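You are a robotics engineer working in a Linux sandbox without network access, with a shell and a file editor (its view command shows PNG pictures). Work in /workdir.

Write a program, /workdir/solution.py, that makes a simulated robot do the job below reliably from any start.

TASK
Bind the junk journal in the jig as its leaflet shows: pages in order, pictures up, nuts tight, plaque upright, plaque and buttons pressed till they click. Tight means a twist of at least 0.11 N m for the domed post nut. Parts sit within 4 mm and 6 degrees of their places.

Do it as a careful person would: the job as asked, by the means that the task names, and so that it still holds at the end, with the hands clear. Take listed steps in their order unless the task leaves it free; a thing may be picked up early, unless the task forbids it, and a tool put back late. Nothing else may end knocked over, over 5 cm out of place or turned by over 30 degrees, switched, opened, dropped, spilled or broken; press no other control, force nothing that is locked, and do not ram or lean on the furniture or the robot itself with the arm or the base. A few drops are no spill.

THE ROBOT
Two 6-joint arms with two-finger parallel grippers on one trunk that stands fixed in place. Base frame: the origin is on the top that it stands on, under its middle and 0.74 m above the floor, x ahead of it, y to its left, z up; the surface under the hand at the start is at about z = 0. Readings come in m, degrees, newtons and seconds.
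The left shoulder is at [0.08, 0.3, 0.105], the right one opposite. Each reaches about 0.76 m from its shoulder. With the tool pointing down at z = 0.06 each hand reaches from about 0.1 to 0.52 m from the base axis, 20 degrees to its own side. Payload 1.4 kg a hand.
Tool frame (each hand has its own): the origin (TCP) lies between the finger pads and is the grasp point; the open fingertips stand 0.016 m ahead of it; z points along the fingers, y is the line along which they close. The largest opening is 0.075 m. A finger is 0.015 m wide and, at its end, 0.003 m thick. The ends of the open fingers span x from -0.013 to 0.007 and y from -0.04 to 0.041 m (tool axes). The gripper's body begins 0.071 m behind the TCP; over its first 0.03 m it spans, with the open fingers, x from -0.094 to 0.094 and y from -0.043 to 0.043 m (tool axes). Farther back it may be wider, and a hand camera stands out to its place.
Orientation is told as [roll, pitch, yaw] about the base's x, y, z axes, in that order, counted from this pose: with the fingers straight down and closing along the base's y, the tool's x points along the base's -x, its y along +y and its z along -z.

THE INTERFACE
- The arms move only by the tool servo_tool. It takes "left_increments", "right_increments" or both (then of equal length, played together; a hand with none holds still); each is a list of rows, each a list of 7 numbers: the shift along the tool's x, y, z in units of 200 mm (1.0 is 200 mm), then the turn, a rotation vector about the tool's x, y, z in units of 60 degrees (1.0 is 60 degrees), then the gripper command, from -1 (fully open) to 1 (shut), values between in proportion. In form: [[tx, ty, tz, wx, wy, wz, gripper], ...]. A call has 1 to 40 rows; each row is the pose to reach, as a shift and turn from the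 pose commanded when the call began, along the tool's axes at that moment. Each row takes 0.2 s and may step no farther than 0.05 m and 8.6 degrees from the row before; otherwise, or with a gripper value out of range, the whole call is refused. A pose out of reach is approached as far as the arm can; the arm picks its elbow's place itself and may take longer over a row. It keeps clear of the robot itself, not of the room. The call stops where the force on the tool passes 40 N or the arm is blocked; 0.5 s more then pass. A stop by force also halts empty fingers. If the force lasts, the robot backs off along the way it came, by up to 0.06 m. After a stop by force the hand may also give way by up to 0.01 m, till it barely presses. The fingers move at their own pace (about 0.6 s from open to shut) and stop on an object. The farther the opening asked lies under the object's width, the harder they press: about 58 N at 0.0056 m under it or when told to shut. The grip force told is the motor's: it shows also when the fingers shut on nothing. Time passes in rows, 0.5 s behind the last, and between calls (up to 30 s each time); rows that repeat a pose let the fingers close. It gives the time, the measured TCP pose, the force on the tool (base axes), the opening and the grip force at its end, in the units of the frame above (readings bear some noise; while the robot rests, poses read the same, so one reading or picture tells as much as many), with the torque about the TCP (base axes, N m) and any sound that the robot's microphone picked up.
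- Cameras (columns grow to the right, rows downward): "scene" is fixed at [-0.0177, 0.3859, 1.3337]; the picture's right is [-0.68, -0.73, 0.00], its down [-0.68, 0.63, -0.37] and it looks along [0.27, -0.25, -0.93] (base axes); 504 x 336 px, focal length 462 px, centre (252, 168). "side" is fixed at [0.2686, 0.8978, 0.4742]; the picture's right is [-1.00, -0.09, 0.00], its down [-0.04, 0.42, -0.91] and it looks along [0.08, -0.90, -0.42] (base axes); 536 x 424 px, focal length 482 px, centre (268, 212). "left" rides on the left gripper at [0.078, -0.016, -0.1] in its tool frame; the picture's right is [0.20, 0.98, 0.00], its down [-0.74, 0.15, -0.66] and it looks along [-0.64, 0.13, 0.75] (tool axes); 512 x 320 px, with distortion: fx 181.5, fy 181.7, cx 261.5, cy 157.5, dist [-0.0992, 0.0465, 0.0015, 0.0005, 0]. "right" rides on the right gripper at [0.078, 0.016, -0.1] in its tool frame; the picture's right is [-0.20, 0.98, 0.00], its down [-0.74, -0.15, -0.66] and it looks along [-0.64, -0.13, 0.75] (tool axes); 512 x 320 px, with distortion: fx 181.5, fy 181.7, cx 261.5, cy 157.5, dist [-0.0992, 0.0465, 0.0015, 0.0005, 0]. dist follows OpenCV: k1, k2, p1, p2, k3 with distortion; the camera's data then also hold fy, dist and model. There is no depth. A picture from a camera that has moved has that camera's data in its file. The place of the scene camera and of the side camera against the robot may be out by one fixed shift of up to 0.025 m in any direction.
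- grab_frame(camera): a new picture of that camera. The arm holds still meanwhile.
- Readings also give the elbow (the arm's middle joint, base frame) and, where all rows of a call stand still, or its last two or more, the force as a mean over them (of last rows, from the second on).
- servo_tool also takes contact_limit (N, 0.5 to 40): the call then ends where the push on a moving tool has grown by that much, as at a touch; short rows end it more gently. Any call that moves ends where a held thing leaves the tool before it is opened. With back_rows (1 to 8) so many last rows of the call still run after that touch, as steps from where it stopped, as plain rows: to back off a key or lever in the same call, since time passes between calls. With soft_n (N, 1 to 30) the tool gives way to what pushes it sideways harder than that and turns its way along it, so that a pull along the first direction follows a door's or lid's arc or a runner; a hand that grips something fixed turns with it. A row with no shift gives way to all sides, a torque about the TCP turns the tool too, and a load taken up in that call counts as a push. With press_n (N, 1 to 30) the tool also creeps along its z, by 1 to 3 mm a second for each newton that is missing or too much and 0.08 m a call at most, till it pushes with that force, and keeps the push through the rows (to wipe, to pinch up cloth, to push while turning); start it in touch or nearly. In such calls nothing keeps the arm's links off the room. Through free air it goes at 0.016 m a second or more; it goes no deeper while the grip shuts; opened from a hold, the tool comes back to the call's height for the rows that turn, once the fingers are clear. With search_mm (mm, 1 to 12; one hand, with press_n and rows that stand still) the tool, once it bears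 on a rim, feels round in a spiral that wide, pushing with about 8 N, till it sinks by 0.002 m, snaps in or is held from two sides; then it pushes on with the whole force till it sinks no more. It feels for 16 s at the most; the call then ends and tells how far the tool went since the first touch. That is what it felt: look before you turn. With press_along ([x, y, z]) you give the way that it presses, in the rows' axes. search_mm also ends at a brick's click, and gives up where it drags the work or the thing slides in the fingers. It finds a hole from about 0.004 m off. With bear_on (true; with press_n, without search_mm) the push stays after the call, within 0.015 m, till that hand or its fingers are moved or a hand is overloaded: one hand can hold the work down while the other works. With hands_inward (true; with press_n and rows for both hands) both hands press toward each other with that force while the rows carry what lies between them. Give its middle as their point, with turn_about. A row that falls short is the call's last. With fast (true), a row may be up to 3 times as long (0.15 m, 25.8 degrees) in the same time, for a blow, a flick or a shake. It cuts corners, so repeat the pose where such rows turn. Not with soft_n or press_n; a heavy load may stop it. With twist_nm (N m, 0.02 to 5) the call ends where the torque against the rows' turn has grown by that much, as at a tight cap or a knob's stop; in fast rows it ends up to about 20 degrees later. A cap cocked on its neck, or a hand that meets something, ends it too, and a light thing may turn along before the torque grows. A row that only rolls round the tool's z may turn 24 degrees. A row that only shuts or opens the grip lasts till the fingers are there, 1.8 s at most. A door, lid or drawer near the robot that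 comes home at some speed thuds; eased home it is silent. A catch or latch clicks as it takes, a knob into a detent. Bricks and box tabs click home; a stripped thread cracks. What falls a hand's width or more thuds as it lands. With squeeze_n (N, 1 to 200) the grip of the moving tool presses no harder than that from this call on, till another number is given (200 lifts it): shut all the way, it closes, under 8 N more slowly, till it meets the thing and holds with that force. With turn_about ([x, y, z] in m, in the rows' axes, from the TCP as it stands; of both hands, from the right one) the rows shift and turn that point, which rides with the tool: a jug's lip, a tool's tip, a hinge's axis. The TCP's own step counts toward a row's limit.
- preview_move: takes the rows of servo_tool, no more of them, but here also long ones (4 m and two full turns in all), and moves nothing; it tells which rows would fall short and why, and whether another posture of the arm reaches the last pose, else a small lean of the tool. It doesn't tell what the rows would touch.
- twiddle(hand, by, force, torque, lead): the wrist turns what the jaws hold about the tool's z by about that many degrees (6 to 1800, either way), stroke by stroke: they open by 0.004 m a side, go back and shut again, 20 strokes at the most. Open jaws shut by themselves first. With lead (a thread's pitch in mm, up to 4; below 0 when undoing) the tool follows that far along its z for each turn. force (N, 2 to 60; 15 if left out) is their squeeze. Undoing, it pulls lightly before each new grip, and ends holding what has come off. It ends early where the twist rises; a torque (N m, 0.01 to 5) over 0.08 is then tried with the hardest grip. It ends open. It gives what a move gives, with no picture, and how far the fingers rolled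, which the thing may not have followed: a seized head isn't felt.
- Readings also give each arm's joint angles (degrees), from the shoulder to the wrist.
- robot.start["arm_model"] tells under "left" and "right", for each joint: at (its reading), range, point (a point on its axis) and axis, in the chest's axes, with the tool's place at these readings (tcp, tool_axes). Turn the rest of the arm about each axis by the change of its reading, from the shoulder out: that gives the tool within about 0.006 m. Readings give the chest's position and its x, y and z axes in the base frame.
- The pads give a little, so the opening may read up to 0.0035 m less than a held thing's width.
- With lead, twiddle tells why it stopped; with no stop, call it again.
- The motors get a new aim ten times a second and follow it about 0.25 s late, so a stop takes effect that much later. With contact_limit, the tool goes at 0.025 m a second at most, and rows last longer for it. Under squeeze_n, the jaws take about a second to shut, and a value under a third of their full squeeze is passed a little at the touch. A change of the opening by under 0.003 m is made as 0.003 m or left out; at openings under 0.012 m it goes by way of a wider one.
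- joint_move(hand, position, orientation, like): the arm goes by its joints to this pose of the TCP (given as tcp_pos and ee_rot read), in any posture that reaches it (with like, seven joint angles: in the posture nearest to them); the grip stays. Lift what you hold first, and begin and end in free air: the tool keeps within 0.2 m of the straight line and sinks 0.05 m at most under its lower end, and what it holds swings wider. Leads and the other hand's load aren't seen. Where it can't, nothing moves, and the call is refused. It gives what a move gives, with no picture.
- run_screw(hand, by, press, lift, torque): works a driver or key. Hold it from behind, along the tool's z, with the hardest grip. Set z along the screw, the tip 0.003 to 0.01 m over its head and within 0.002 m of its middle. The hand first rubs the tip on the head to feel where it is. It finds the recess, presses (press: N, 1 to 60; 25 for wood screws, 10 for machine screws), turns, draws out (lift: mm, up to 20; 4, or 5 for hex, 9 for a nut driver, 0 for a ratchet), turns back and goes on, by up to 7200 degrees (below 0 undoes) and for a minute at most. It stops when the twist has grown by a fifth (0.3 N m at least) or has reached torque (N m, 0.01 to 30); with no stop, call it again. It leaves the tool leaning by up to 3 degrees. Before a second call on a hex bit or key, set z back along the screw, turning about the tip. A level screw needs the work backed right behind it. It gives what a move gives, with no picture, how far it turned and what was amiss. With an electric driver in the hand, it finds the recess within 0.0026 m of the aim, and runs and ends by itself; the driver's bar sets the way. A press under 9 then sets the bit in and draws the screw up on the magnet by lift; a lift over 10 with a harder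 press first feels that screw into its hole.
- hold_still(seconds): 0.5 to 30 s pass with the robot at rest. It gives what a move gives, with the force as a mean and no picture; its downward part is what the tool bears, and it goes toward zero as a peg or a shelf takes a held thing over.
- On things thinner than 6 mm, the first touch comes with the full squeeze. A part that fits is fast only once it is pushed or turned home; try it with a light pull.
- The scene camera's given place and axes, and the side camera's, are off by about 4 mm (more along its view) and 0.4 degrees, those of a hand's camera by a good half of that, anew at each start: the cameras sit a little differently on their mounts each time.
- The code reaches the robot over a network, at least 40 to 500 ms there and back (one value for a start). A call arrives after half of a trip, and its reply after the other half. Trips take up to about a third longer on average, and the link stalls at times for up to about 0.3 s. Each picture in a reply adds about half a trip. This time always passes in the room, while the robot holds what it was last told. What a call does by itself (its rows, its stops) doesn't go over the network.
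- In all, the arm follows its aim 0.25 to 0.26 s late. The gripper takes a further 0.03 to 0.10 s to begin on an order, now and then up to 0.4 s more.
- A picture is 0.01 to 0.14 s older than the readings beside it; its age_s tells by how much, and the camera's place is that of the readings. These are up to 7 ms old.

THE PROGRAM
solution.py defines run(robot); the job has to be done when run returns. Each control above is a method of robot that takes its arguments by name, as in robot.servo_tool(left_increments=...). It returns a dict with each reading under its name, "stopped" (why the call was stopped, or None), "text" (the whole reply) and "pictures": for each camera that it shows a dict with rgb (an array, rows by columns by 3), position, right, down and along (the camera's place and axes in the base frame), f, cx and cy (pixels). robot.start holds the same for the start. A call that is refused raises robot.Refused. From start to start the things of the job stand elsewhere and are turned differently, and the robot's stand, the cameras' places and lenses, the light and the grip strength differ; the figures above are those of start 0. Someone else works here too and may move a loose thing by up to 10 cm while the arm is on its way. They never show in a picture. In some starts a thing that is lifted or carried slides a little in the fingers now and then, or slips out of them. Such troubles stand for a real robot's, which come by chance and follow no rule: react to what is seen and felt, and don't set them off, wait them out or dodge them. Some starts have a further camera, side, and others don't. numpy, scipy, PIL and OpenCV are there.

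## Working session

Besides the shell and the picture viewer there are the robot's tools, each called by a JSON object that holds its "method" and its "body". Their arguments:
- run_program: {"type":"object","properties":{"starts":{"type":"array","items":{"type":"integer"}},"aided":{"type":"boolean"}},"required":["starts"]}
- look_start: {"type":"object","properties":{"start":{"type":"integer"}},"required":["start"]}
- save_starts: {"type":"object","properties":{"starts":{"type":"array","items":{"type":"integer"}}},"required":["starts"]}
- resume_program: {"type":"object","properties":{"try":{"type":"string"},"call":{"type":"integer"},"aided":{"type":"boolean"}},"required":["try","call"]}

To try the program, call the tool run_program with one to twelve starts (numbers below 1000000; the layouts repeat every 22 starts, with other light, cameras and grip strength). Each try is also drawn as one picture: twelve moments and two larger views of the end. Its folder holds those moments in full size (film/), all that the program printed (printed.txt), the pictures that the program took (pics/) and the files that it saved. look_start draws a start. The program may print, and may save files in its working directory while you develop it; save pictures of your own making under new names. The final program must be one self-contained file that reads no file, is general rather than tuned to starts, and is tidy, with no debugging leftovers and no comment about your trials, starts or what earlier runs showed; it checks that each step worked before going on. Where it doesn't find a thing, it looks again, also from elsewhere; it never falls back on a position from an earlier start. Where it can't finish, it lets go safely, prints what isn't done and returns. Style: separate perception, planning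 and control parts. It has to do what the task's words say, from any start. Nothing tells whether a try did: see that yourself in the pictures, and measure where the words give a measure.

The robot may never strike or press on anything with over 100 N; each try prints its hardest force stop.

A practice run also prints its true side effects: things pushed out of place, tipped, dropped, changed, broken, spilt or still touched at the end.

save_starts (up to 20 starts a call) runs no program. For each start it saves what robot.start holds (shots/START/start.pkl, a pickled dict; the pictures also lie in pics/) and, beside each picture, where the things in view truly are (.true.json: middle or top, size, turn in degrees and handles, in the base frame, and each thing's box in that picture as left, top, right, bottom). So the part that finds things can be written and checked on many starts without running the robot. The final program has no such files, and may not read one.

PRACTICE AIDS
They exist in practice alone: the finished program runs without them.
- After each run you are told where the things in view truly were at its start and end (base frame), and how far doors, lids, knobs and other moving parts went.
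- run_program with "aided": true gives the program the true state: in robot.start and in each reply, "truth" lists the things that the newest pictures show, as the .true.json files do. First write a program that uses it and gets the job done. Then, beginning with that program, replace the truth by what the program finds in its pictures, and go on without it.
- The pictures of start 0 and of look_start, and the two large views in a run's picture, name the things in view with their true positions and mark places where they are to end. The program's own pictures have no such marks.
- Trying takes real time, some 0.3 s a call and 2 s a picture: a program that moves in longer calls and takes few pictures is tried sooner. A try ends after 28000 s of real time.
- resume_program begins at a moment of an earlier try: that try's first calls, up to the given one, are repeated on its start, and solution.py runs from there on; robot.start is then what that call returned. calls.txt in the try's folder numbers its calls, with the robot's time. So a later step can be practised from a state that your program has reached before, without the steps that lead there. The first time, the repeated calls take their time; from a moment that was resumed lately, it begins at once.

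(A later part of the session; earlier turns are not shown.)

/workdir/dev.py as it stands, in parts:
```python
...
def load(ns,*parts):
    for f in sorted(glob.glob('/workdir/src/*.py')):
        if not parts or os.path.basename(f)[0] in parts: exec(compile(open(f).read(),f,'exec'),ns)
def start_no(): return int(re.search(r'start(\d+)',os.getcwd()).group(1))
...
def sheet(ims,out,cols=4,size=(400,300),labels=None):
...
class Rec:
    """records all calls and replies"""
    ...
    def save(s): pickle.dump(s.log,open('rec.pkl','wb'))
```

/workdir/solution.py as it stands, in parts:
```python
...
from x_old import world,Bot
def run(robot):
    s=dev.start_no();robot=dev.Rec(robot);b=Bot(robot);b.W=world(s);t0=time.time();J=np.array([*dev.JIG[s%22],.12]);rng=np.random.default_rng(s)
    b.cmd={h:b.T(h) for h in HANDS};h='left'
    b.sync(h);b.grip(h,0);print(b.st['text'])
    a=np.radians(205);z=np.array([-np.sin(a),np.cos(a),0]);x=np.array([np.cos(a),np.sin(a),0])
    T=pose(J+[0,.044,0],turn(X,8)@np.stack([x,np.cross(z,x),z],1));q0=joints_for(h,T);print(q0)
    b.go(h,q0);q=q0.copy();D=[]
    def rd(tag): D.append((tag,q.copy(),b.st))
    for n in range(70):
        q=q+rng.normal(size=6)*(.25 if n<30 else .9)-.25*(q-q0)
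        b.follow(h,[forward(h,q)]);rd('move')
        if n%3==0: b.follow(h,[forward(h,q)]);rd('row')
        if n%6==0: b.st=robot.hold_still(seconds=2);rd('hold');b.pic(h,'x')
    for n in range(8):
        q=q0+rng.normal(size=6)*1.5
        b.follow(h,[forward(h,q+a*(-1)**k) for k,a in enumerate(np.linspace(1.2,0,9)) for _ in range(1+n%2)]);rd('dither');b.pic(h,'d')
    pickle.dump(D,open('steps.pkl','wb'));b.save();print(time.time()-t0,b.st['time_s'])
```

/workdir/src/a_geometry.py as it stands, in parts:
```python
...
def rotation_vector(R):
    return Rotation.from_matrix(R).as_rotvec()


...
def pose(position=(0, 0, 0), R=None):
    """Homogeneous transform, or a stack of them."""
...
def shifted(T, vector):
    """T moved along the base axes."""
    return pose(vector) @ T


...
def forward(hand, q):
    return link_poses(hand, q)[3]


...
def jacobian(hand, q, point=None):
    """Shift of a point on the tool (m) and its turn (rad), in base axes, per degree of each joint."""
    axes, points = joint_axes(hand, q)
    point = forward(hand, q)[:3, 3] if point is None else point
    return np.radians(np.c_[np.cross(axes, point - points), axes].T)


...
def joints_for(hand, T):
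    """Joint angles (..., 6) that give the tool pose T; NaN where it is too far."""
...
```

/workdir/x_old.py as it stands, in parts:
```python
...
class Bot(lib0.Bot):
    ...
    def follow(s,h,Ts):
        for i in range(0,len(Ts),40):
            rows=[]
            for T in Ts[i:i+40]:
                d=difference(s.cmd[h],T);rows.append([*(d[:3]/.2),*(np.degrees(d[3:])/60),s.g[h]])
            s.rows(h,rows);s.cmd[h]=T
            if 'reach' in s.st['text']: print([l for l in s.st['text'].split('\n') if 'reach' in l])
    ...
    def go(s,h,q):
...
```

{"method": "run_program", "body": {"starts": [0,7]}}

```text
start 0: the program crashed; ended at 129 s after 122 calls; force stops 0; side effects: none; picture: runs/007_start0/film.png
truly, at the start (base frame, m): blue card page middle [0.396, -0.116, 0.098], turned -90.0 degrees; ledger page middle [0.243, -0.117, 0.074], turned -90.0 degrees; red card page middle [0.472, -0.116, 0.11], turned -90.0 degrees; green card page middle [0.345, -0.116, 0.09], turned -90.0 degrees; ledger page middle [0.268, -0.117, 0.078], turned -90.0 degrees; pink card page middle [0.447, -0.116, 0.106], turned -90.0 degrees; ledger page middle [0.294, -0.117, 0.082], turned -90.0 degrees; yellow card page middle [0.37, -0.116, 0.094], turned -90.0 degrees; purple card page middle [0.421, -0.116, 0.102], turned -90.0 degrees; ledger page middle [0.319, -0.117, 0.086], turned -90.0 degrees; front cover middle [0.496, -0.115, 0.117], turned -90.0 degrees; spine strip middle [0.41, 0.375, 0.018], turned -90.0 degrees; brass washer middle [0.45, 0.295, 0.018], turned 90.0 degrees; brass washer middle [0.405, 0.295, 0.018], turned 90.0 degrees; domed post nut middle [0.438, 0.44, 0.009], turned 126.0 degrees; snap button middle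 [0.284, 0.063, 0.004], turned -160.0 degrees
truly, at the end (base frame, m): blue card page middle [0.396, -0.116, 0.098], turned -90.0 degrees; ledger page middle [0.243, -0.117, 0.074], turned -90.0 degrees; red card page middle [0.472, -0.116, 0.11], turned -90.0 degrees; green card page middle [0.345, -0.116, 0.09], turned -90.0 degrees; ledger page middle [0.268, -0.117, 0.078], turned -90.0 degrees; pink card page middle [0.447, -0.116, 0.106], turned -90.0 degrees; ledger page middle [0.294, -0.117, 0.082], turned -90.0 degrees; yellow card page middle [0.37, -0.116, 0.094], turned -90.0 degrees; purple card page middle [0.421, -0.116, 0.102], turned -90.0 degrees; ledger page middle [0.319, -0.117, 0.086], turned -90.0 degrees; front cover middle [0.496, -0.115, 0.117], turned -90.0 degrees; spine strip middle [0.41, 0.375, 0.018], turned -90.0 degrees; brass washer middle [0.45, 0.295, 0.018], turned 90.0 degrees; brass washer middle [0.405, 0.295, 0.018], turned 90.0 degrees; domed post nut middle [0.438, 0.44, 0.009], turned 126.0 degrees; snap button middle [0.284, 0.063, 0.004], turned -160.0 degrees
time_s: 2.3
left_tcp_pos: [0.3961, 0.2957, 0.121]
left_ee_rot: [-0.5, 0.6, 0.1]
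left_wrist_force: [0.5, -1.2, 0.5]
left_mean force: [0.26, -0.04, 0.03]
left_wrist_torque: [0.0, 0.01, -0.02]
left_opening: 0.0
left_gripper_force: 44.8
left_joint angles: [0.5, 24.8, 0.0, 75.3, 80.5, 89.5, 0.6]
left_elbow: [0.1909, 0.2991, 0.3449]
right_tcp_pos: [0.3973, -0.2956, 0.1246]
right_ee_rot: [0.3, 0.9, -0.1]
right_wrist_force: [-0.8, 0.5, -0.6]
right_mean force: [-0.09, 0.12, -0.02]
right_wrist_torque: [0.0, -0.03, 0.0]
right_opening: 0.0749
right_gripper_force: 0.1
right_joint angles: [0.5, 25.5, 0.0, 73.5, 81.8, 89.6, 0.6]
right_elbow: [0.194, -0.2989, 0.3431]
left joints allow a turn about the tool's z of: [120.0, -120.0]
chest position: [0.0001, 0.0, 0.105]
chest axes: [[1.0, 0.0, 0.0], [0.0, 1.0, 0.0], [0.0, 0.0, 1.0]]
[-11.7138  -4.891  157.213  -33.7491  15.2913  58.8869]
Traceback (most recent call last):
  File "solution.py", line 21, in run
    b.follow(h,[forward(h,q+a*(-1)**k) for k,a in enumerate(np.linspace(1.2,0,9)) for _ in range(1+n%2)]);rd('dither');b.pic(h,'d')
    ~~~~~~~~^^^^^^^^^^^^^^^^^^^^^^^^^^^^^^^^^^^^^^^^^^^^^^^^^^^^^^^^^^^^^^^^^^^^^^^^^^^^^^^^^^^^^^^^^^^^^
  File "/workdir/x_old.py", line 20, in follow
    s.rows(h,rows);s.cmd[h]=T
    ~~~~~~^^^^^^^^
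  File "/workdir/lib0.py", line 46, in rows
    s.st=s.r.servo_tool(**{h+'_increments':[[float(x) for x in r] for r in rows]},**kw)
         ~~~~~~~~~~~~~~^^^^^^^^^^^^^^^^^^^^^^^^^^^^^^^^^^^^^^^^^^^^^^^^^^^^^^^^^^^^^^^^
  File "/workdir/dev.py", line 38, in f
    r=getattr(s.r,n)(**k);s.log.append((n,k,r));return r
Refused: row 1 steps farther than a row can; nothing moved

start 7: the program crashed; ended at 133 s after 130 calls; force stops 0; side effects: none; picture: runs/007_start7/film.png
truly, at the start (base frame, m): blue card page middle [0.343, -0.487, 0.098], turned -80.0 degrees; ledger page middle [0.192, -0.514, 0.074], turned -80.0 degrees; red card page middle [0.419, -0.474, 0.11], turned -80.0 degrees; green card page middle [0.293, -0.496, 0.09], turned -80.0 degrees; ledger page middle [0.218, -0.509, 0.078], turned -80.0 degrees; pink card page middle [0.393, -0.478, 0.106], turned -80.0 degrees; ledger page middle [0.243, -0.505, 0.082], turned -80.0 degrees; yellow card page middle [0.318, -0.492, 0.094], turned -80.0 degrees; purple card page middle [0.368, -0.483, 0.102], turned -80.0 degrees; ledger page middle [0.268, -0.5, 0.086], turned -80.0 degrees; front cover middle [0.443, -0.47, 0.117], turned -80.0 degrees; spine strip middle [0.397, -0.051, 0.018], turned -96.0 degrees; brass washer middle [0.429, -0.135, 0.018], turned 84.0 degrees; brass washer middle [0.384, -0.13, 0.018], turned 84.0 degrees; domed post nut middle [0.464, -0.345, 0.009], turned -11.0 degrees; snap button middle [0.177, -0.286, 0.004], turned -16.0 degrees
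truly, at the end (base frame, m): blue card page middle [0.343, -0.487, 0.098], turned -80.0 degrees; ledger page middle [0.192, -0.514, 0.074], turned -80.0 degrees; red card page middle [0.419, -0.474, 0.11], turned -80.0 degrees; green card page middle [0.293, -0.496, 0.09], turned -80.0 degrees; ledger page middle [0.218, -0.509, 0.078], turned -80.0 degrees; pink card page middle [0.393, -0.478, 0.106], turned -80.0 degrees; ledger page middle [0.243, -0.505, 0.082], turned -80.0 degrees; yellow card page middle [0.318, -0.492, 0.094], turned -80.0 degrees; purple card page middle [0.368, -0.483, 0.102], turned -80.0 degrees; ledger page middle [0.268, -0.5, 0.086], turned -80.0 degrees; front cover middle [0.443, -0.47, 0.117], turned -80.0 degrees; spine strip middle [0.397, -0.051, 0.018], turned -96.0 degrees; brass washer middle [0.429, -0.135, 0.018], turned 84.0 degrees; brass washer middle [0.384, -0.13, 0.018], turned 84.0 degrees; domed post nut middle [0.464, -0.345, 0.009], turned -11.0 degrees; snap button middle [0.177, -0.286, 0.004], turned -16.0 degrees
time_s: 2.2
left_tcp_pos: [0.3965, 0.295, 0.1208]
left_ee_rot: [-0.5, 0.4, 0.0]
left_wrist_force: [-0.3, -0.6, -0.4]
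left_mean force: [0.06, 0.01, 0.11]
left_wrist_torque: [0.01, 0.02, 0.02]
left_opening: 0.0
left_gripper_force: 40.0
left_joint angles: [0.5, 24.8, 0.0, 75.4, 80.3, 89.5, 0.5]
left_elbow: [0.191, 0.2989, 0.345]
right_tcp_pos: [0.1918, -0.6255, 0.1309]
right_ee_rot: [-1.4, -1.0, -0.1]
right_wrist_force: [-0.3, 0.6, 0.5]
right_mean force: [-0.11, 0.03, -0.03]
right_wrist_torque: [-0.01, 0.01, 0.01]
right_opening: 0.0749
right_gripper_force: 0.1
right_joint angles: [-61.8, 20.3, 0.0, 79.2, 78.9, 89.7, -61.7]
right_elbow: [0.113, -0.398, 0.3531]
left joints allow a turn about the tool's z of: [120.0, -120.0]
chest position: [-0.0001, -0.0, 0.1051]
chest axes: [[1.0, 0.0, 0.0], [0.0, 1.0, 0.0], [0.0, 0.0, 1.0]]
[ 60.0218  32.8821 114.4279 -50.0389  85.2752  85.9988]
Traceback (most recent call last):
  File "solution.py", line 21, in run
    b.follow(h,[forward(h,q+a*(-1)**k) for k,a in enumerate(np.linspace(1.2,0,9)) for _ in range(1+n%2)]);rd('dither');b.pic(h,'d')
    ~~~~~~~~^^^^^^^^^^^^^^^^^^^^^^^^^^^^^^^^^^^^^^^^^^^^^^^^^^^^^^^^^^^^^^^^^^^^^^^^^^^^^^^^^^^^^^^^^^^^^
  File "/workdir/x_old.py", line 20, in follow
    s.rows(h,rows);s.cmd[h]=T
    ~~~~~~^^^^^^^^
  File "/workdir/lib0.py", line 46, in rows
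    s.st=s.r.servo_tool(**{h+'_increments':[[float(x) for x in r] for r in rows]},**kw)
         ~~~~~~~~~~~~~~^^^^^^^^^^^^^^^^^^^^^^^^^^^^^^^^^^^^^^^^^^^^^^^^^^^^^^^^^^^^^^^^
  File "/workdir/dev.py", line 38, in f
    r=getattr(s.r,n)(**k);s.log.append((n,k,r));return r
Refused: row 1 steps farther than a row can; nothing moved
```

```bash
cd /workdir && python - <<'E'
s=open('solution.py').read()
s=s.replace("def run(robot):\n    s=dev.start_no();robot=dev.Rec(robot);","D=[]\ndef run(robot):\n    robot=dev.Rec(robot)\n    try: go(robot)\n    finally: robot.save();pickle.dump(D,open('steps.pkl','wb'))\ndef go(robot):\n    s=dev.start_no();")
s=s.replace(";D=[]\n    def","\n    def").replace(";print(b.st['text'])","")
s=s.replace("        b.follow(h,[forward(h,q+a*(-1)**k)","        b.follow(h,[forward(h,q0),forward(h,q)])\n        b.follow(h,[forward(h,q+a*(-1)**k)").replace("np.linspace(1.2,0,9)","np.linspace(1.0,0,9)").replace("*1.5\n","*1.0\n").replace("else .9","else .8")
open('solution.py','w').write(s)
E
```

```text
(no output)
```

{"method": "run_program", "body": {"starts": [0]}}

```text
start 0: the program ran to its end; ended at 168 s after 145 calls; force stops 0; side effects: none; picture: runs/008_start0/film.png
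truly, at the start (base frame, m): blue card page middle [0.396, -0.116, 0.098], turned -90.0 degrees; ledger page middle [0.243, -0.117, 0.074], turned -90.0 degrees; red card page middle [0.472, -0.116, 0.11], turned -90.0 degrees; green card page middle [0.345, -0.116, 0.09], turned -90.0 degrees; ledger page middle [0.268, -0.117, 0.078], turned -90.0 degrees; pink card page middle [0.447, -0.116, 0.106], turned -90.0 degrees; ledger page middle [0.294, -0.117, 0.082], turned -90.0 degrees; yellow card page middle [0.37, -0.116, 0.094], turned -90.0 degrees; purple card page middle [0.421, -0.116, 0.102], turned -90.0 degrees; ledger page middle [0.319, -0.117, 0.086], turned -90.0 degrees; front cover middle [0.496, -0.115, 0.117], turned -90.0 degrees; spine strip middle [0.41, 0.375, 0.018], turned -90.0 degrees; brass washer middle [0.45, 0.295, 0.018], turned 90.0 degrees; brass washer middle [0.405, 0.295, 0.018], turned 90.0 degrees; domed post nut middle [0.438, 0.44, 0.009], turned 126.0 degrees; snap button middle [0.284, 0.063, 0.004], turned -160.0 degrees
truly, at the end (base frame, m): blue card page middle [0.396, -0.116, 0.098], turned -90.0 degrees; ledger page middle [0.243, -0.117, 0.074], turned -90.0 degrees; red card page middle [0.472, -0.116, 0.11], turned -90.0 degrees; green card page middle [0.345, -0.116, 0.09], turned -90.0 degrees; ledger page middle [0.268, -0.117, 0.078], turned -90.0 degrees; pink card page middle [0.447, -0.116, 0.106], turned -90.0 degrees; ledger page middle [0.294, -0.117, 0.082], turned -90.0 degrees; yellow card page middle [0.37, -0.116, 0.094], turned -90.0 degrees; purple card page middle [0.421, -0.116, 0.102], turned -90.0 degrees; ledger page middle [0.319, -0.117, 0.086], turned -90.0 degrees; front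 cover middle [0.496, -0.115, 0.117], turned -90.0 degrees; spine strip middle [0.41, 0.375, 0.018], turned -90.0 degrees; brass washer middle [0.45, 0.295, 0.018], turned 90.0 degrees; brass washer middle [0.405, 0.295, 0.018], turned 90.0 degrees; domed post nut middle [0.438, 0.44, 0.009], turned 126.0 degrees; snap button middle [0.284, 0.063, 0.004], turned -160.0 degrees
[-11.7138  -4.891  157.213  -33.7491  15.2913  58.8869]
78.73615217208862 167.1
```

```bash
cd /workdir && cat > t7.py <<'E'
import dev,pickle;dev.load(globals())
D=pickle.load(open('runs/008_start0/steps.pkl','rb'));h='left'
def qread(st):
    q=np.array(st[h+'_joint angles'])[[0,1,3,4,5,6]];T=pose(st[h+'_tcp_pos'],Rotation.from_euler('xyz',st[h+'_ee_rot'],degrees=True).as_matrix()@TOOL_DOWN)
    F=forward(h,q);w=np.array([1e3]*3+[57.3]*3);e=np.r_[T[:3,3]-F[:3,3],rotation_vector(T[:3,:3]@F[:3,:3].T)]*w
    A=jacobian(h,q)*w[:,None];return q+np.linalg.solve(A.T@A+np.eye(6),A.T@e)
Q=np.array([qread(d[2]) for d in D]);C=np.array([d[1] for d in D]);tags=[d[0] for d in D]
ims=[]
for j in range(6):
    im=np.full((330,900,3),255,np.uint8);m=C[:,j].mean()
    for A,c in((C,(255,0,0)),(Q,(0,0,255))):
        cv2.polylines(im,[np.c_[np.arange(len(A))*8+10,165-(A[:,j]-m)*55].astype(np.int32)],False,c,1,cv2.LINE_AA)
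    for k,t in enumerate(tags):
        if t!='move': cv2.circle(im,(k*8+10,int(165-(Q[k,j]-m)*55)),2,{'row':(0,160,0),'hold':(0,0,0),'dither':(255,0,255)}[t],-1)
    ims.append(im)
dev.sheet(ims,'v/a.png',2,(900,330),[f'j{j+1}' for j in range(6)])
for t in('row','hold'):
    k=np.array([i for i,x in enumerate(tags) if x==t]);print(t,np.abs(Q[k]-Q[k-1]).mean(0),np.abs(Q[k]-Q[k-1]).max(0))
k=[i for i,x in enumerate(tags) if x=='dither'];print((C-Q)[k].round(2))
k=np.array([i for i,x in enumerate(tags) if x=='move'][1:])
for j in range(6):
    dq=(Q[k]-Q[k-1])[:,j];e=(C-Q)[k,j]
    for sg in(1,-1):
        m=sg*dq>.12;print(j,sg,m.sum(),e[m].mean().round(2),e[m].std().round(2),end=' | ')
    print('still range',e[np.abs(dq)<.06].min().round(2),e[np.abs(dq)<.06].max().round(2))
E
python t7.py
```

```text
row [0.0127 0.0161 0.0098 0.0379 0.0117 0.0199] [0.0728 0.1348 0.0265 0.3114 0.0393 0.1081]
hold [0.0134 0.0108 0.0198 0.0112 0.0116 0.0085] [0.0248 0.0278 0.0603 0.0621 0.0328 0.0254]
[[-0.18 -0.38  0.   -0.05 -0.17  0.23]
 [-0.05 -0.34 -0.1  -0.99 -0.29  0.37]
 [ 0.06  0.16  0.09 -0.75 -0.15  0.34]
 [-0.01  0.4  -0.13 -0.49 -0.1   0.37]
 [ 0.12 -0.13 -0.14 -0.93 -0.25  0.5 ]
 [ 0.11 -0.08  0.25 -0.56 -0.09  0.46]
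 [ 0.11 -0.32  0.27 -0.78 -0.1   0.62]
 [-0.06  0.02 -0.23  0.18 -0.34 -0.34]]
0 1 21 0.25 0.15 | 0 -1 25 -0.15 0.18 | still range -0.15 0.32
1 1 17 0.24 0.21 | 1 -1 15 -0.39 0.2 | still range -0.76 0.95
2 1 15 0.38 0.22 | 2 -1 15 -0.51 0.22 | still range -0.81 0.53
3 1 30 -0.17 0.68 | 3 -1 30 0.04 0.71 | still range -0.81 1.42
4 1 14 0.41 0.26 | 4 -1 10 -0.44 0.18 | still range -0.64 0.48
5 1 24 -0.03 0.39 | 5 -1 27 0.1 0.47 | still range -0.28 0.69
```

View /workdir/v/a.png

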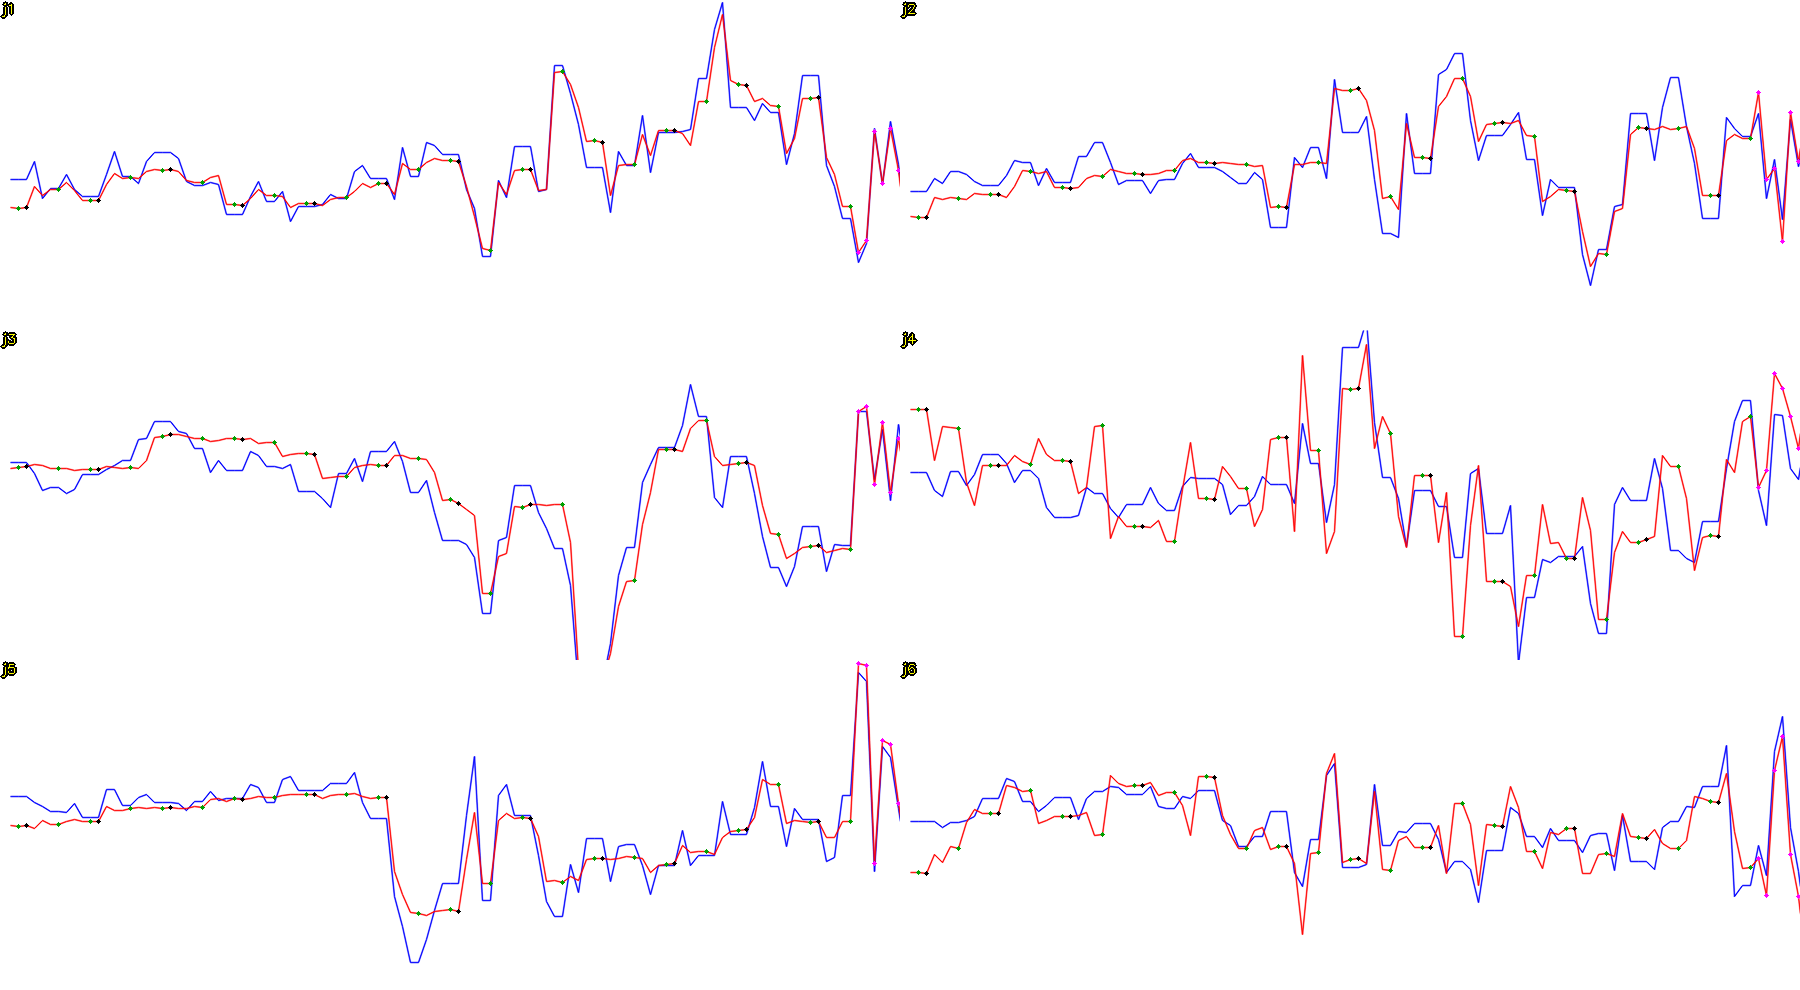

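```bash
cd /workdir && cat >> t7.py <<'E'
print()
A=np.c_[C[k]-C[k-1],(C-Q)[k-1],np.ones(len(k))];B=Q[k]-Q[k-1]
W=np.linalg.lstsq(A,B,rcond=None)[0];print(W.T.round(2));print((B-A@W).std(0).round(2))
def cart(a,b):
    A,B=forward(h,a),forward(h,b);return np.r_[(A[:3,3]-B[:3,3])*1e3,np.degrees(rotation_vector(A[:3,:3]@B[:3,:3].T))]
E=np.array([cart(c,q) for c,q in zip(C,Q)]);print('cart err',E[k].mean(0).round(2),E[k].std(0).round(2),'dither',E[-8:].std(0).round(2))
for i in k[:14]: print((C[i]-C[i-1]).round(2),(Q[i]-Q[i-1]).round(2),E[i].round(1))
print(D[5][2]['text'][:300])
E
python t7.py | tail -30
```

```text
 [-0.06  0.62  0.01  0.04  0.1  -0.04  0.02  0.42 -0.03  0.06 -0.09  0.08  0.  ]
 [ 0.03  0.03  0.55  0.06  0.06  0.12 -0.09  0.18  0.49  0.15 -0.05  0.39  0.05]
 [-0.01 -0.25 -0.02  0.72 -0.18 -0.05  0.35  0.03  0.43  0.75  0.28 -0.22  0.07]
 [ 0.01  0.01  0.02  0.02  0.51  0.07 -0.05 -0.04 -0.01  0.01  0.37  0.04 -0.02]
 [ 0.01  0.14 -0.04 -0.03  0.1   0.74 -0.27  0.1  -0.18 -0.04 -0.17  0.72 -0.04]]
[0.11 0.16 0.15 0.6  0.13 0.32]
cart err [ 0.7   0.01  0.57  0.04 -0.13  0.02] [1.95 1.08 1.86 0.22 0.54 0.35] dither [0.68 0.48 1.15 0.06 0.38 0.11]
[ 0.32  0.25 -0.22 -0.32 -0.12 -0.01] [ 0.37  0.36  0.05 -0.92 -0.05  0.34] [ 1.6 -1.5 -0.2  0.   0.2  0. ]
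[-0.67 -0.11 -0.3  -0.11 -0.07 -0.1 ] [-0.17 -0.05 -0.02  0.61  0.14 -0.16] [ 4.   1.   2.2  0.1 -0.8  0.3]
[ 0.18  0.23  0.06  0.44 -0.08  0.09] [ 0.12  0.04 -0.05 -0.01 -0.07  0.3 ] [ 2.9  0.5  0.5  0.1 -0.2  0.2]
[ 0.26 -0.06 -0.11 -0.24 -0.01  0.04] [ 0.12 -0.02 -0.01 -0.98  0.05  0.46] [ 2.2 -0.2  0.   0.1  0.  -0. ]
[-0.28 -0.12  0.06  0.19  0.16  0.06] [-0.15  0.11 -0.03 -0.42  0.03  0.25] [ 1.7  0.3 -0.5  0.1  0.3  0.2]
[-0.12 -0.07  0.28  0.38 -0.25  0.34] [-0.17 -0.03  0.01  0.71 -0.03 -0.09] [ 0.3 -0.2 -0.4 -0.1  0.6  0. ]
[ 0.41  0.17  0.08 -0.17  0.49  0.36] [ 0.29 -0.05  0.06  0.01  0.28  0.51] [ 0.7 -0.6 -1.5  0.   0.5  0.1]
[ 0.42  0.26  0.08 -0.35  0.   -0.05] [ 0.19  0.2  -0.03  0.18 -0.08 -0.03] [ 0.5 -1.5 -1.8  0.1  0.1 -0.1]
[-0.46 -0.03  0.08  0.21 -0.29 -0.37] [-0.08  0.28 -0.01 -0.1  -0.   -0.08] [-0.3 -0.2 -1.1  0.1 -0.   0. ]
[-0.13 -0.42  0.39 -0.14  0.16 -0.18] [-0.02 -0.03 -0.02  0.48  0.02 -0.61] [-0.9  0.2 -0.6  0.1 -0.2  0.3]
[ 0.41  0.31  0.01 -0.53  0.05  0.1 ] [ 0.12  0.03  0.14 -0.3  -0.02  0.05] [-0.5 -0.9 -0.9  0.1 -0.2  0.1]
[ 0.16 -0.25  0.31 -0.18 -0.14  0.14] [ 0.04 -0.29  0.42 -0.1   0.02  0.08] [-0.6 -1.4 -0.3  0.  -0.3 -0.2]
[-0.12  0.47 -0.18  0.04 -0.03 -0.4 ] [-0.05  0.02  0.01 -0.58 -0.02  0.01] [-0.  -0.9 -1.9  0.   0.1 -0.2]
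[-0.42  0.01 -0.03  0.51 -0.12  0.39] [-0.16  0.15 -0.04  0.11 -0.02  0.05] [-0.2  0.  -1.4 -0.2  0.7  0. ]
time_s: 14.8
left_tcp_pos: [0.3126, 0.1791, 0.1201]
left_ee_rot: [-82.9, -2.9, 24.3]
left_wrist_force: [-2.2, -0.2, -0.4]
left_wrist_torque: [0.0, -0.02, -0.03]
left_opening: 0.0
left_gripper_force: 44.7
left_joint angles: [-11.8, -5.0, 0.0, 157.3, -32.9, 14.7, 58.5]
left_elbow: [0.0568, 0.2992, 0.3
```

```bash
cd /workdir && python - <<'E'
s=open('solution.py').read()
s=s[:s.index("    for n in range(70)")]+'''    def mv(tag,Ts):
        nonlocal q
        b.follow(h,Ts);q=joints_for(h,Ts[-1]);rd(tag)
    T0=forward(h,q0)
    for n in range(6):
        mv('A',[shifted(T0,[.003,0,0])]);mv('B',[T0])
    for n in range(6):
        mv('A5',[shifted(T0,[.003*k/5,0,0]) for k in range(1,6)]);mv('B5',[shifted(T0,[.003*k/5,0,0]) for k in range(4,-1,-1)])
    for n in range(5):
        mv('up',[shifted(T0,[0,0,.03])]);mv('hover',[shifted(T0,[0,0,.03-.005*k]) for k in range(1,7)]);mv('down',[shifted(T0,[0,0,-.001*k]) for k in range(1,11)])
    mv('B',[T0])
    for n in range(14): mv('ramp1',[forward(h,q+[0,.1,0,0,0,0])])
    for n in range(20): mv('ramp2',[forward(h,q-[0,.1,0,0,0,0])])
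    print(time.time()-t0)
'''
open('solution.py','w').write(s)
E
cat > t8.py <<'E'
exec(open('t7.py').read().split("ims=[]")[0].replace('008','009'))
def cart(a,b):
    A,B=forward(h,a),forward(h,b);return np.r_[(A[:3,3]-B[:3,3])*1e3,np.degrees(rotation_vector(A[:3,:3]@B[:3,:3].T))]
for t in ('A','B','A5','B5','hover','down'):
    k=[i for i,x in enumerate(tags) if x==t][:6];print(t)
    for i in k: print('  ',(Q[i]-C[i]).round(2),cart(Q[i],C[i]).round(1))
k=[i for i,x in enumerate(tags) if x[:4]=='ramp']
for j in range(6): print(j,*(f'{x:.2f}' for x in Q[k,j]-C[k[0],j]))
E
```

```text
(no output)
```

{"method": "run_program", "body": {"starts": [0]}}

```text
start 0: the program ran to its end; ended at 98 s after 77 calls; force stops 0; side effects: none; picture: runs/009_start0/film.png
truly, at the start (base frame, m): blue card page middle [0.396, -0.116, 0.098], turned -90.0 degrees; ledger page middle [0.243, -0.117, 0.074], turned -90.0 degrees; red card page middle [0.472, -0.116, 0.11], turned -90.0 degrees; green card page middle [0.345, -0.116, 0.09], turned -90.0 degrees; ledger page middle [0.268, -0.117, 0.078], turned -90.0 degrees; pink card page middle [0.447, -0.116, 0.106], turned -90.0 degrees; ledger page middle [0.294, -0.117, 0.082], turned -90.0 degrees; yellow card page middle [0.37, -0.116, 0.094], turned -90.0 degrees; purple card page middle [0.421, -0.116, 0.102], turned -90.0 degrees; ledger page middle [0.319, -0.117, 0.086], turned -90.0 degrees; front cover middle [0.496, -0.115, 0.117], turned -90.0 degrees; spine strip middle [0.41, 0.375, 0.018], turned -90.0 degrees; brass washer middle [0.45, 0.295, 0.018], turned 90.0 degrees; brass washer middle [0.405, 0.295, 0.018], turned 90.0 degrees; domed post nut middle [0.438, 0.44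, 0.009], turned 126.0 degrees; snap button middle [0.284, 0.063, 0.004], turned -160.0 degrees
truly, at the end (base frame, m): blue card page middle [0.396, -0.116, 0.098], turned -90.0 degrees; ledger page middle [0.243, -0.117, 0.074], turned -90.0 degrees; red card page middle [0.472, -0.116, 0.11], turned -90.0 degrees; green card page middle [0.345, -0.116, 0.09], turned -90.0 degrees; ledger page middle [0.268, -0.117, 0.078], turned -90.0 degrees; pink card page middle [0.447, -0.116, 0.106], turned -90.0 degrees; ledger page middle [0.294, -0.117, 0.082], turned -90.0 degrees; yellow card page middle [0.37, -0.116, 0.094], turned -90.0 degrees; purple card page middle [0.421, -0.116, 0.102], turned -90.0 degrees; ledger page middle [0.319, -0.117, 0.086], turned -90.0 degrees; front cover middle [0.496, -0.115, 0.117], turned -90.0 degrees; spine strip middle [0.41, 0.375, 0.018], turned -90.0 degrees; brass washer middle [0.45, 0.295, 0.018], turned 90.0 degrees; brass washer middle [0.405, 0.295, 0.018], turned 90.0 degrees; domed post nut middle [0.438, 0.44, 0.009], turned 126.0 degrees; snap button middle [0.284, 0.063, 0.004], turned -160.0 degrees
[-11.7138  -4.891  157.213  -33.7491  15.2913  58.8869]
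39.423622608184814
```

```bash
cd /workdir && python t8.py
```

```text
A
   [-0.46 -0.68  0.28  1.11 -0.64 -0.82] [-3.1  1.2  0.5 -0.1 -0.1 -0.2]
   [-0.39 -0.55  0.29  0.8  -0.54 -0.64] [-2.7  1.   0.3 -0.1 -0.1 -0.2]
   [-0.12 -0.69  0.41  0.47 -0.27 -0.2 ] [-2.8 -0.1  0.6 -0.1 -0.  -0.1]
   [-0.08 -0.57  0.41  0.29 -0.2  -0.16] [-2.5 -0.2  0.3 -0.1 -0.  -0.1]
   [-0.13 -0.52  0.43  0.21 -0.25 -0.16] [-2.5  0.   0.2 -0.1 -0.1 -0.1]
   [-0.14 -0.54  0.43  0.38 -0.27 -0.19] [-2.7  0.   0.1 -0.1  0.1 -0.1]
B
   [-0.32  0.02 -0.24  0.66 -0.49 -0.55] [-0.2  1.2  0.5 -0.1 -0.1 -0.2]
   [-0.19 -0.   -0.15  0.32 -0.33 -0.31] [-0.1  0.7  0.5 -0.1 -0.1 -0.1]
   [ 0.02  0.03 -0.11 -0.04 -0.15  0.04] [ 0.1 -0.1  0.6 -0.1 -0.1 -0.1]
   [ 0.03  0.21 -0.11 -0.25 -0.12  0.11] [ 0.4 -0.1  0.2 -0.1 -0.1 -0.1]
   [-0.07  0.15 -0.1  -0.06 -0.11  0.08] [ 0.4  0.3  0.1 -0.1  0.1 -0. ]
   [-0.18  0.13 -0.17  0.25 -0.16 -0.07] [ 0.5  0.8  0.1 -0.1  0.1  0. ]
A5
   [-0.12 -0.28  0.41  0.19 -0.23 -0.16] [-2.3  0.  -0.6 -0.1  0.1 -0.1]
   [-0.11 -0.35  0.4   0.31 -0.22 -0.12] [-2.4 -0.1 -0.4 -0.1  0.2 -0.1]
   [-0.07 -0.35  0.39  0.11 -0.2  -0.12] [-2.2 -0.2 -0.2 -0.1  0.  -0.1]
   [-0.11 -0.24  0.36  0.1  -0.21 -0.17] [-2.   0.  -0.5 -0.1  0.1 -0.1]
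   [-0.11 -0.3   0.38  0.1  -0.23 -0.14] [-2.1  0.  -0.3 -0.1  0.  -0.1]
   [-0.14 -0.3   0.38  0.1  -0.24 -0.14] [-2.1  0.1 -0.3 -0.1  0.  -0.1]
B5
   [ 0.04  0.39 -0.13 -0.15 -0.09  0.14] [ 0.5 -0.1 -0.5 -0.1  0.2 -0.1]
   [-0.03  0.35 -0.12 -0.17 -0.09  0.11] [ 0.6  0.2 -0.4 -0.1  0.2 -0. ]
   [ 0.08  0.38 -0.14 -0.44 -0.07  0.15] [ 0.8 -0.2 -0.1 -0.1 -0.1 -0.1]
   [-0.02  0.38 -0.12 -0.44 -0.07  0.14] [ 0.9  0.2 -0.2 -0.1 -0.1 -0. ]
   [-0.08  0.45 -0.16 -0.24 -0.12  0.07] [ 0.9  0.5 -0.5 -0.1  0.1 -0. ]
   [ 0.07  0.43 -0.15 -0.36 -0.1   0.14] [ 0.7 -0.2 -0.3 -0.1  0.  -0.1]
hover
   [-0.19 -0.76 -0.77  1.77 -0.06 -0.28] [ 1.5  1.1  3.8  0.  -0.   0.1]
   [ 0.08 -0.62 -0.33  0.55 -0.07 -0.06] [ 0.3 -0.3  3.   0.1 -0.5 -0.2]
   [ 0.05 -0.36 -0.53  0.44 -0.05  0.  ] [ 1.5  0.1  3.   0.1 -0.4 -0.1]
   [ 0.12 -0.22 -0.43  0.05 -0.05  0.14] [ 1.3 -0.3  2.6  0.  -0.5 -0.2]
   [ 0.2  -0.4  -0.3  -0.03  0.02  0.45] [ 0.8 -0.7  3.  -0.  -0.3 -0.1]
down
   [ 0.02 -0.24 -0.56  0.4  -0.08 -0.07] [ 1.8  0.3  2.6  0.1 -0.5 -0.1]
   [-0.01 -0.56 -0.24  0.51 -0.05  0.04] [ 0.4  0.1  2.5  0.  -0.3 -0. ]
   [ 0.04 -0.4  -0.49  0.62 -0.05  0.01] [ 1.3  0.1  2.7  0.  -0.3 -0.1]
   [ 0.04 -0.74 -0.35  0.68 -0.07  0.09] [ 0.5 -0.1  3.4  0.  -0.3 -0.1]
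   [ 0.18 -0.23 -0.42  0.13  0.04  0.25] [ 1.4 -0.5  2.4  0.  -0.3 -0.1]
0 0.09 0.12 0.12 0.08 0.08 0.09 0.07 0.03 0.10 0.11 0.11 -0.04 0.05 0.04 0.04 0.08 0.07 0.08 0.05 0.05 0.21 0.12 0.09 0.15 0.09 0.10 -0.01 -0.02 0.19 0.12 -0.03 0.16 0.13 0.02
1 0.20 0.19 0.19 0.15 0.15 0.18 0.41 0.61 0.80 0.80 1.11 1.30 1.48 1.46 1.46 1.47 1.47 1.48 1.43 1.43 1.19 1.18 0.91 0.90 0.90 0.91 0.89 0.88 0.22 0.20 -0.10 -0.12 -0.28 -0.36
2 0.57 0.56 0.56 0.45 0.45 0.42 0.41 0.38 0.41 0.40 0.37 0.37 0.38 0.40 0.40 0.37 0.37 0.35 0.36 0.36 0.36 0.35 0.37 0.34 0.34 0.31 0.31 0.30 0.30 0.29 0.31 0.26 0.27 0.30
3 -1.15 -1.14 -1.14 -0.25 -0.25 -0.23 -0.15 -0.37 -0.44 -0.46 -0.54 -0.46 -0.78 -0.78 -0.78 -0.77 -0.77 -0.78 -0.77 -0.77 -1.16 -1.16 -1.05 -0.84 -0.84 -1.05 -1.04 -1.04 -0.95 -0.97 -0.27 -0.26 -0.27 -0.44
4 0.04 0.05 0.05 -0.01 -0.01 -0.01 0.04 0.03 0.05 0.07 0.01 0.07 0.04 0.07 0.07 0.05 0.04 0.06 0.06 0.06 0.05 0.05 0.03 0.01 0.03 0.02 0.01 -0.00 0.08 0.06 0.04 0.07 0.03 0.01
5 0.23 0.25 0.25 0.23 0.23 0.22 0.02 0.29 0.32 0.29 0.33 0.01 0.05 0.06 0.06 0.06 0.06 0.07 0.10 0.10 0.61 0.52 0.53 0.50 0.50 0.61 0.62 0.63 0.42 0.38 0.27 0.41 0.38 0.35
```

```bash
cd /workdir
python - <<'E'
import dev,glob,json,numpy as np
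for s in list(range(6))+list(range(7,24))+[28]:
    T=json.load(open(f'shots/{s}/pics/000_scene.true.json'))['things']
    P=sorted([t for t in T if 'page' in t['name'] or 'cover' in t['name']],key=lambda t:t['centre'][2])
    yaw=np.radians(P[-1]['yaw']+90);d=np.array([np.cos(yaw),np.sin(yaw),0]);n=np.array([-d[1],d[0],0])
    c=np.array([p['centre'] for p in P]);u=c@d-np.arange(len(P))*.0254;v=c@n
    print(s,P[-1]['yaw']+90,len(P),np.round((u-u.max())*1e3).astype(int),np.round((v-v.mean())*1e3).astype(int),[p['tilt'] for p in P], ''.join(p['name'][0] for p in P))
E
```

```text
0 0.0 11 [-1 -1 -1 -1  0 -1  0 -1  0  0 -2] [-1 -1 -1 -1  0  0  0  0  0  0  1] [84, 84, 84, 84, 84, 84, 84, 84, 84, 84, 84] llllgybpprf
1 8.0 11 [-1 -1 -6 -1  0 -1 -1  0  0  0 -8] [-1  1  1 -1  0  1  0  0 -1 -1  1] [84, 84, 88, 84, 84, 84, 84, 84, 84, 84, 90] llllgybpprf
2 -2.0 11 [-2 -1 -1 -1 -1  0 -1  0 -1  0 -1] [0 1 0 0 0 0 0 0 0 0 0] [84, 84, 84, 84, 84, 84, 84, 84, 84, 84, 84] llllgybpprf
3 18.0 11 [-2 -1 -1 -1  0  0 -1  0  0  0 -2] [ 1  1  1  0  0  0  0 -1 -1  0 -1] [84, 84, 84, 84, 84, 84, 84, 84, 84, 84, 84] llllgybpprf
4 -24.0 11 [-1 -1 -1 -1 -1  0  0 -1 -1  0 -1] [ 0  1  0  1  0  0  0  0 -1  0 -1] [84, 84, 84, 84, 84, 84, 84, 84, 84, 84, 84] llllgybpprf
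5 20.0 11 [-1  0  0  0  0 -1  0  0  0  0 -1] [ 0  0 -1 -1  0  0  0  1  0  0  1] [84, 84, 84, 84, 84, 84, 84, 84, 84, 84, 84] llllgybpprf
7 10.0 11 [-2 -1 -1 -1 -1 -1 -1 -1 -1  0 -1] [0 0 0 0 0 0 0 0 0 0 0] [84, 84, 84, 84, 84, 84, 84, 84, 84, 84, 84] llllgybpprf
8 21.0 11 [-1 -1 -1 -1 -1  0  0  0 -1  0 -2] [ 1  1  1  0  0  0  0  0  0  0 -1] [84, 84, 84, 84, 84, 84, 84, 84, 84, 84, 84] llllgybpprf
9 -19.0 11 [-1 -1  0  0  0  0  0  0  0  0 -1] [0 0 0 0 0 0 0 0 0 0 0] [84, 84, 84, 84, 84, 84, 84, 84, 84, 84, 84] llllgybpprf
10 23.0 11 [-1 -1  0 -1  0  0  0 -1  0  0 -1] [ 0  0  0  1  0  1 -1  0  0  0 -1] [84, 84, 84, 84, 84, 84, 84, 84, 84, 84, 84] llllgybpprf
11 10.0 11 [-1 -1 -1 -1 -1 -1 -1 -1 -1  0 -1] [ 0 -1  0  0  0  0  0  0  1  0  1] [84, 84, 84, 84, 84, 84, 84, 84, 84, 84, 84] llllgybpprf
12 0.0 11 [-1 -1 -1 -1 -1  0 -1  0 -1  0 -1] [-1 -1 -1 -1  0  0  0  0  1  1  1] [84, 84, 84, 84, 84, 84, 84, 84, 84, 84, 84] llllgybpprf
13 5.0 11 [ 0 -1 -1  0 -1  0  0 -1  0  0 -1] [ 1  1  1  0  0  0  0  0 -1 -1 -1] [84, 84, 84, 84, 84, 84, 84, 84, 84, 84, 84] llllgybpprf
14 17.0 11 [-1 -1  0 -1  0  0 -1  0  0 -1 -1] [0 0 0 0 0 0 0 0 0 0 0] [84, 84, 84, 84, 84, 84, 84, 84, 84, 84, 84] llllgybpprf
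15 2.0 11 [-2 -1 -1 -1 -1  0 -1  0 -1  0 -1] [ 1  0  0  0  0  0  0  0  0  0 -1] [84, 84, 84, 84, 84, 84, 84, 84, 84, 84, 84] llllgybpprf
16 -18.0 11 [-1 -1 -1 -1 -1 -1  0  0 -1 -1 -1] [ 0 -1 -1  0  0  0  0  1  1  0  0] [84, 84, 84, 84, 84, 84, 84, 84, 84, 84, 84] llllgybpprf
17 -3.0 11 [-2 -1 -1 -1 -1  0 -1  0 -1  0 -1] [-1 -1  0  0  0  0  0  0  1  1  1] [84, 84, 84, 84, 84, 84, 84, 84, 84, 84, 84] llllgybpprf
18 3.0 11 [-1 -1 -1 -1 -1  0 -1  0  0 -1 -1] [ 0 -1  0 -1  0  0  0  0  1  1  0] [84, 84, 84, 84, 84, 84, 84, 84, 84, 84, 84] llllgybpprf
19 -4.0 11 [-1 -1 -1  0 -1  0  0 -1  0  0 -1] [ 1  1  0  0  0  0 -1  0  0  0 -1] [84, 84, 84, 84, 84, 84, 84, 84, 84, 84, 84] llllgybpprf
20 15.0 11 [-2 -1 -2 -1 -1 -1 -1 -1 -1  0 -2] [-1 -1 -1  0  0  0  0  0  1  1  1] [84, 84, 84, 84, 84, 84, 84, 84, 84, 84, 84] llllgybpprf
21 7.0 11 [-1 -1 -1 -1 -1 -1  0 -1 -1  0 -1] [1 0 0 0 0 0 0 0 0 0 0] [84, 84, 84, 84, 84, 84, 84, 84, 84, 84, 84] llllgybpprf
22 0.0 11 [-1 -1 -1 -1  0 -1  0 -1  0  0 -2] [-1 -1 -1 -1  0  0  0  0  0  0  1] [84, 84, 84, 84, 84, 84, 84, 84, 84, 84, 84] llllgybpprf
23 8.0 11 [-2 -1 -7 -1 -1  0 -1 -1  0  0 -8] [ 0  2  2 -1  0  1  0 -1 -1 -2  0] [84, 84, 88, 84, 84, 84, 84, 84, 84, 84, 90] llllgybpprf
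28 22.0 11 [-1 -1 -1 -1  0 -1 -1  0  0  0 -1] [0 0 0 0 0 0 0 0 1 0 0] [84, 84, 84, 84, 84, 84, 84, 84, 84, 84, 84] llllgybpprf
```

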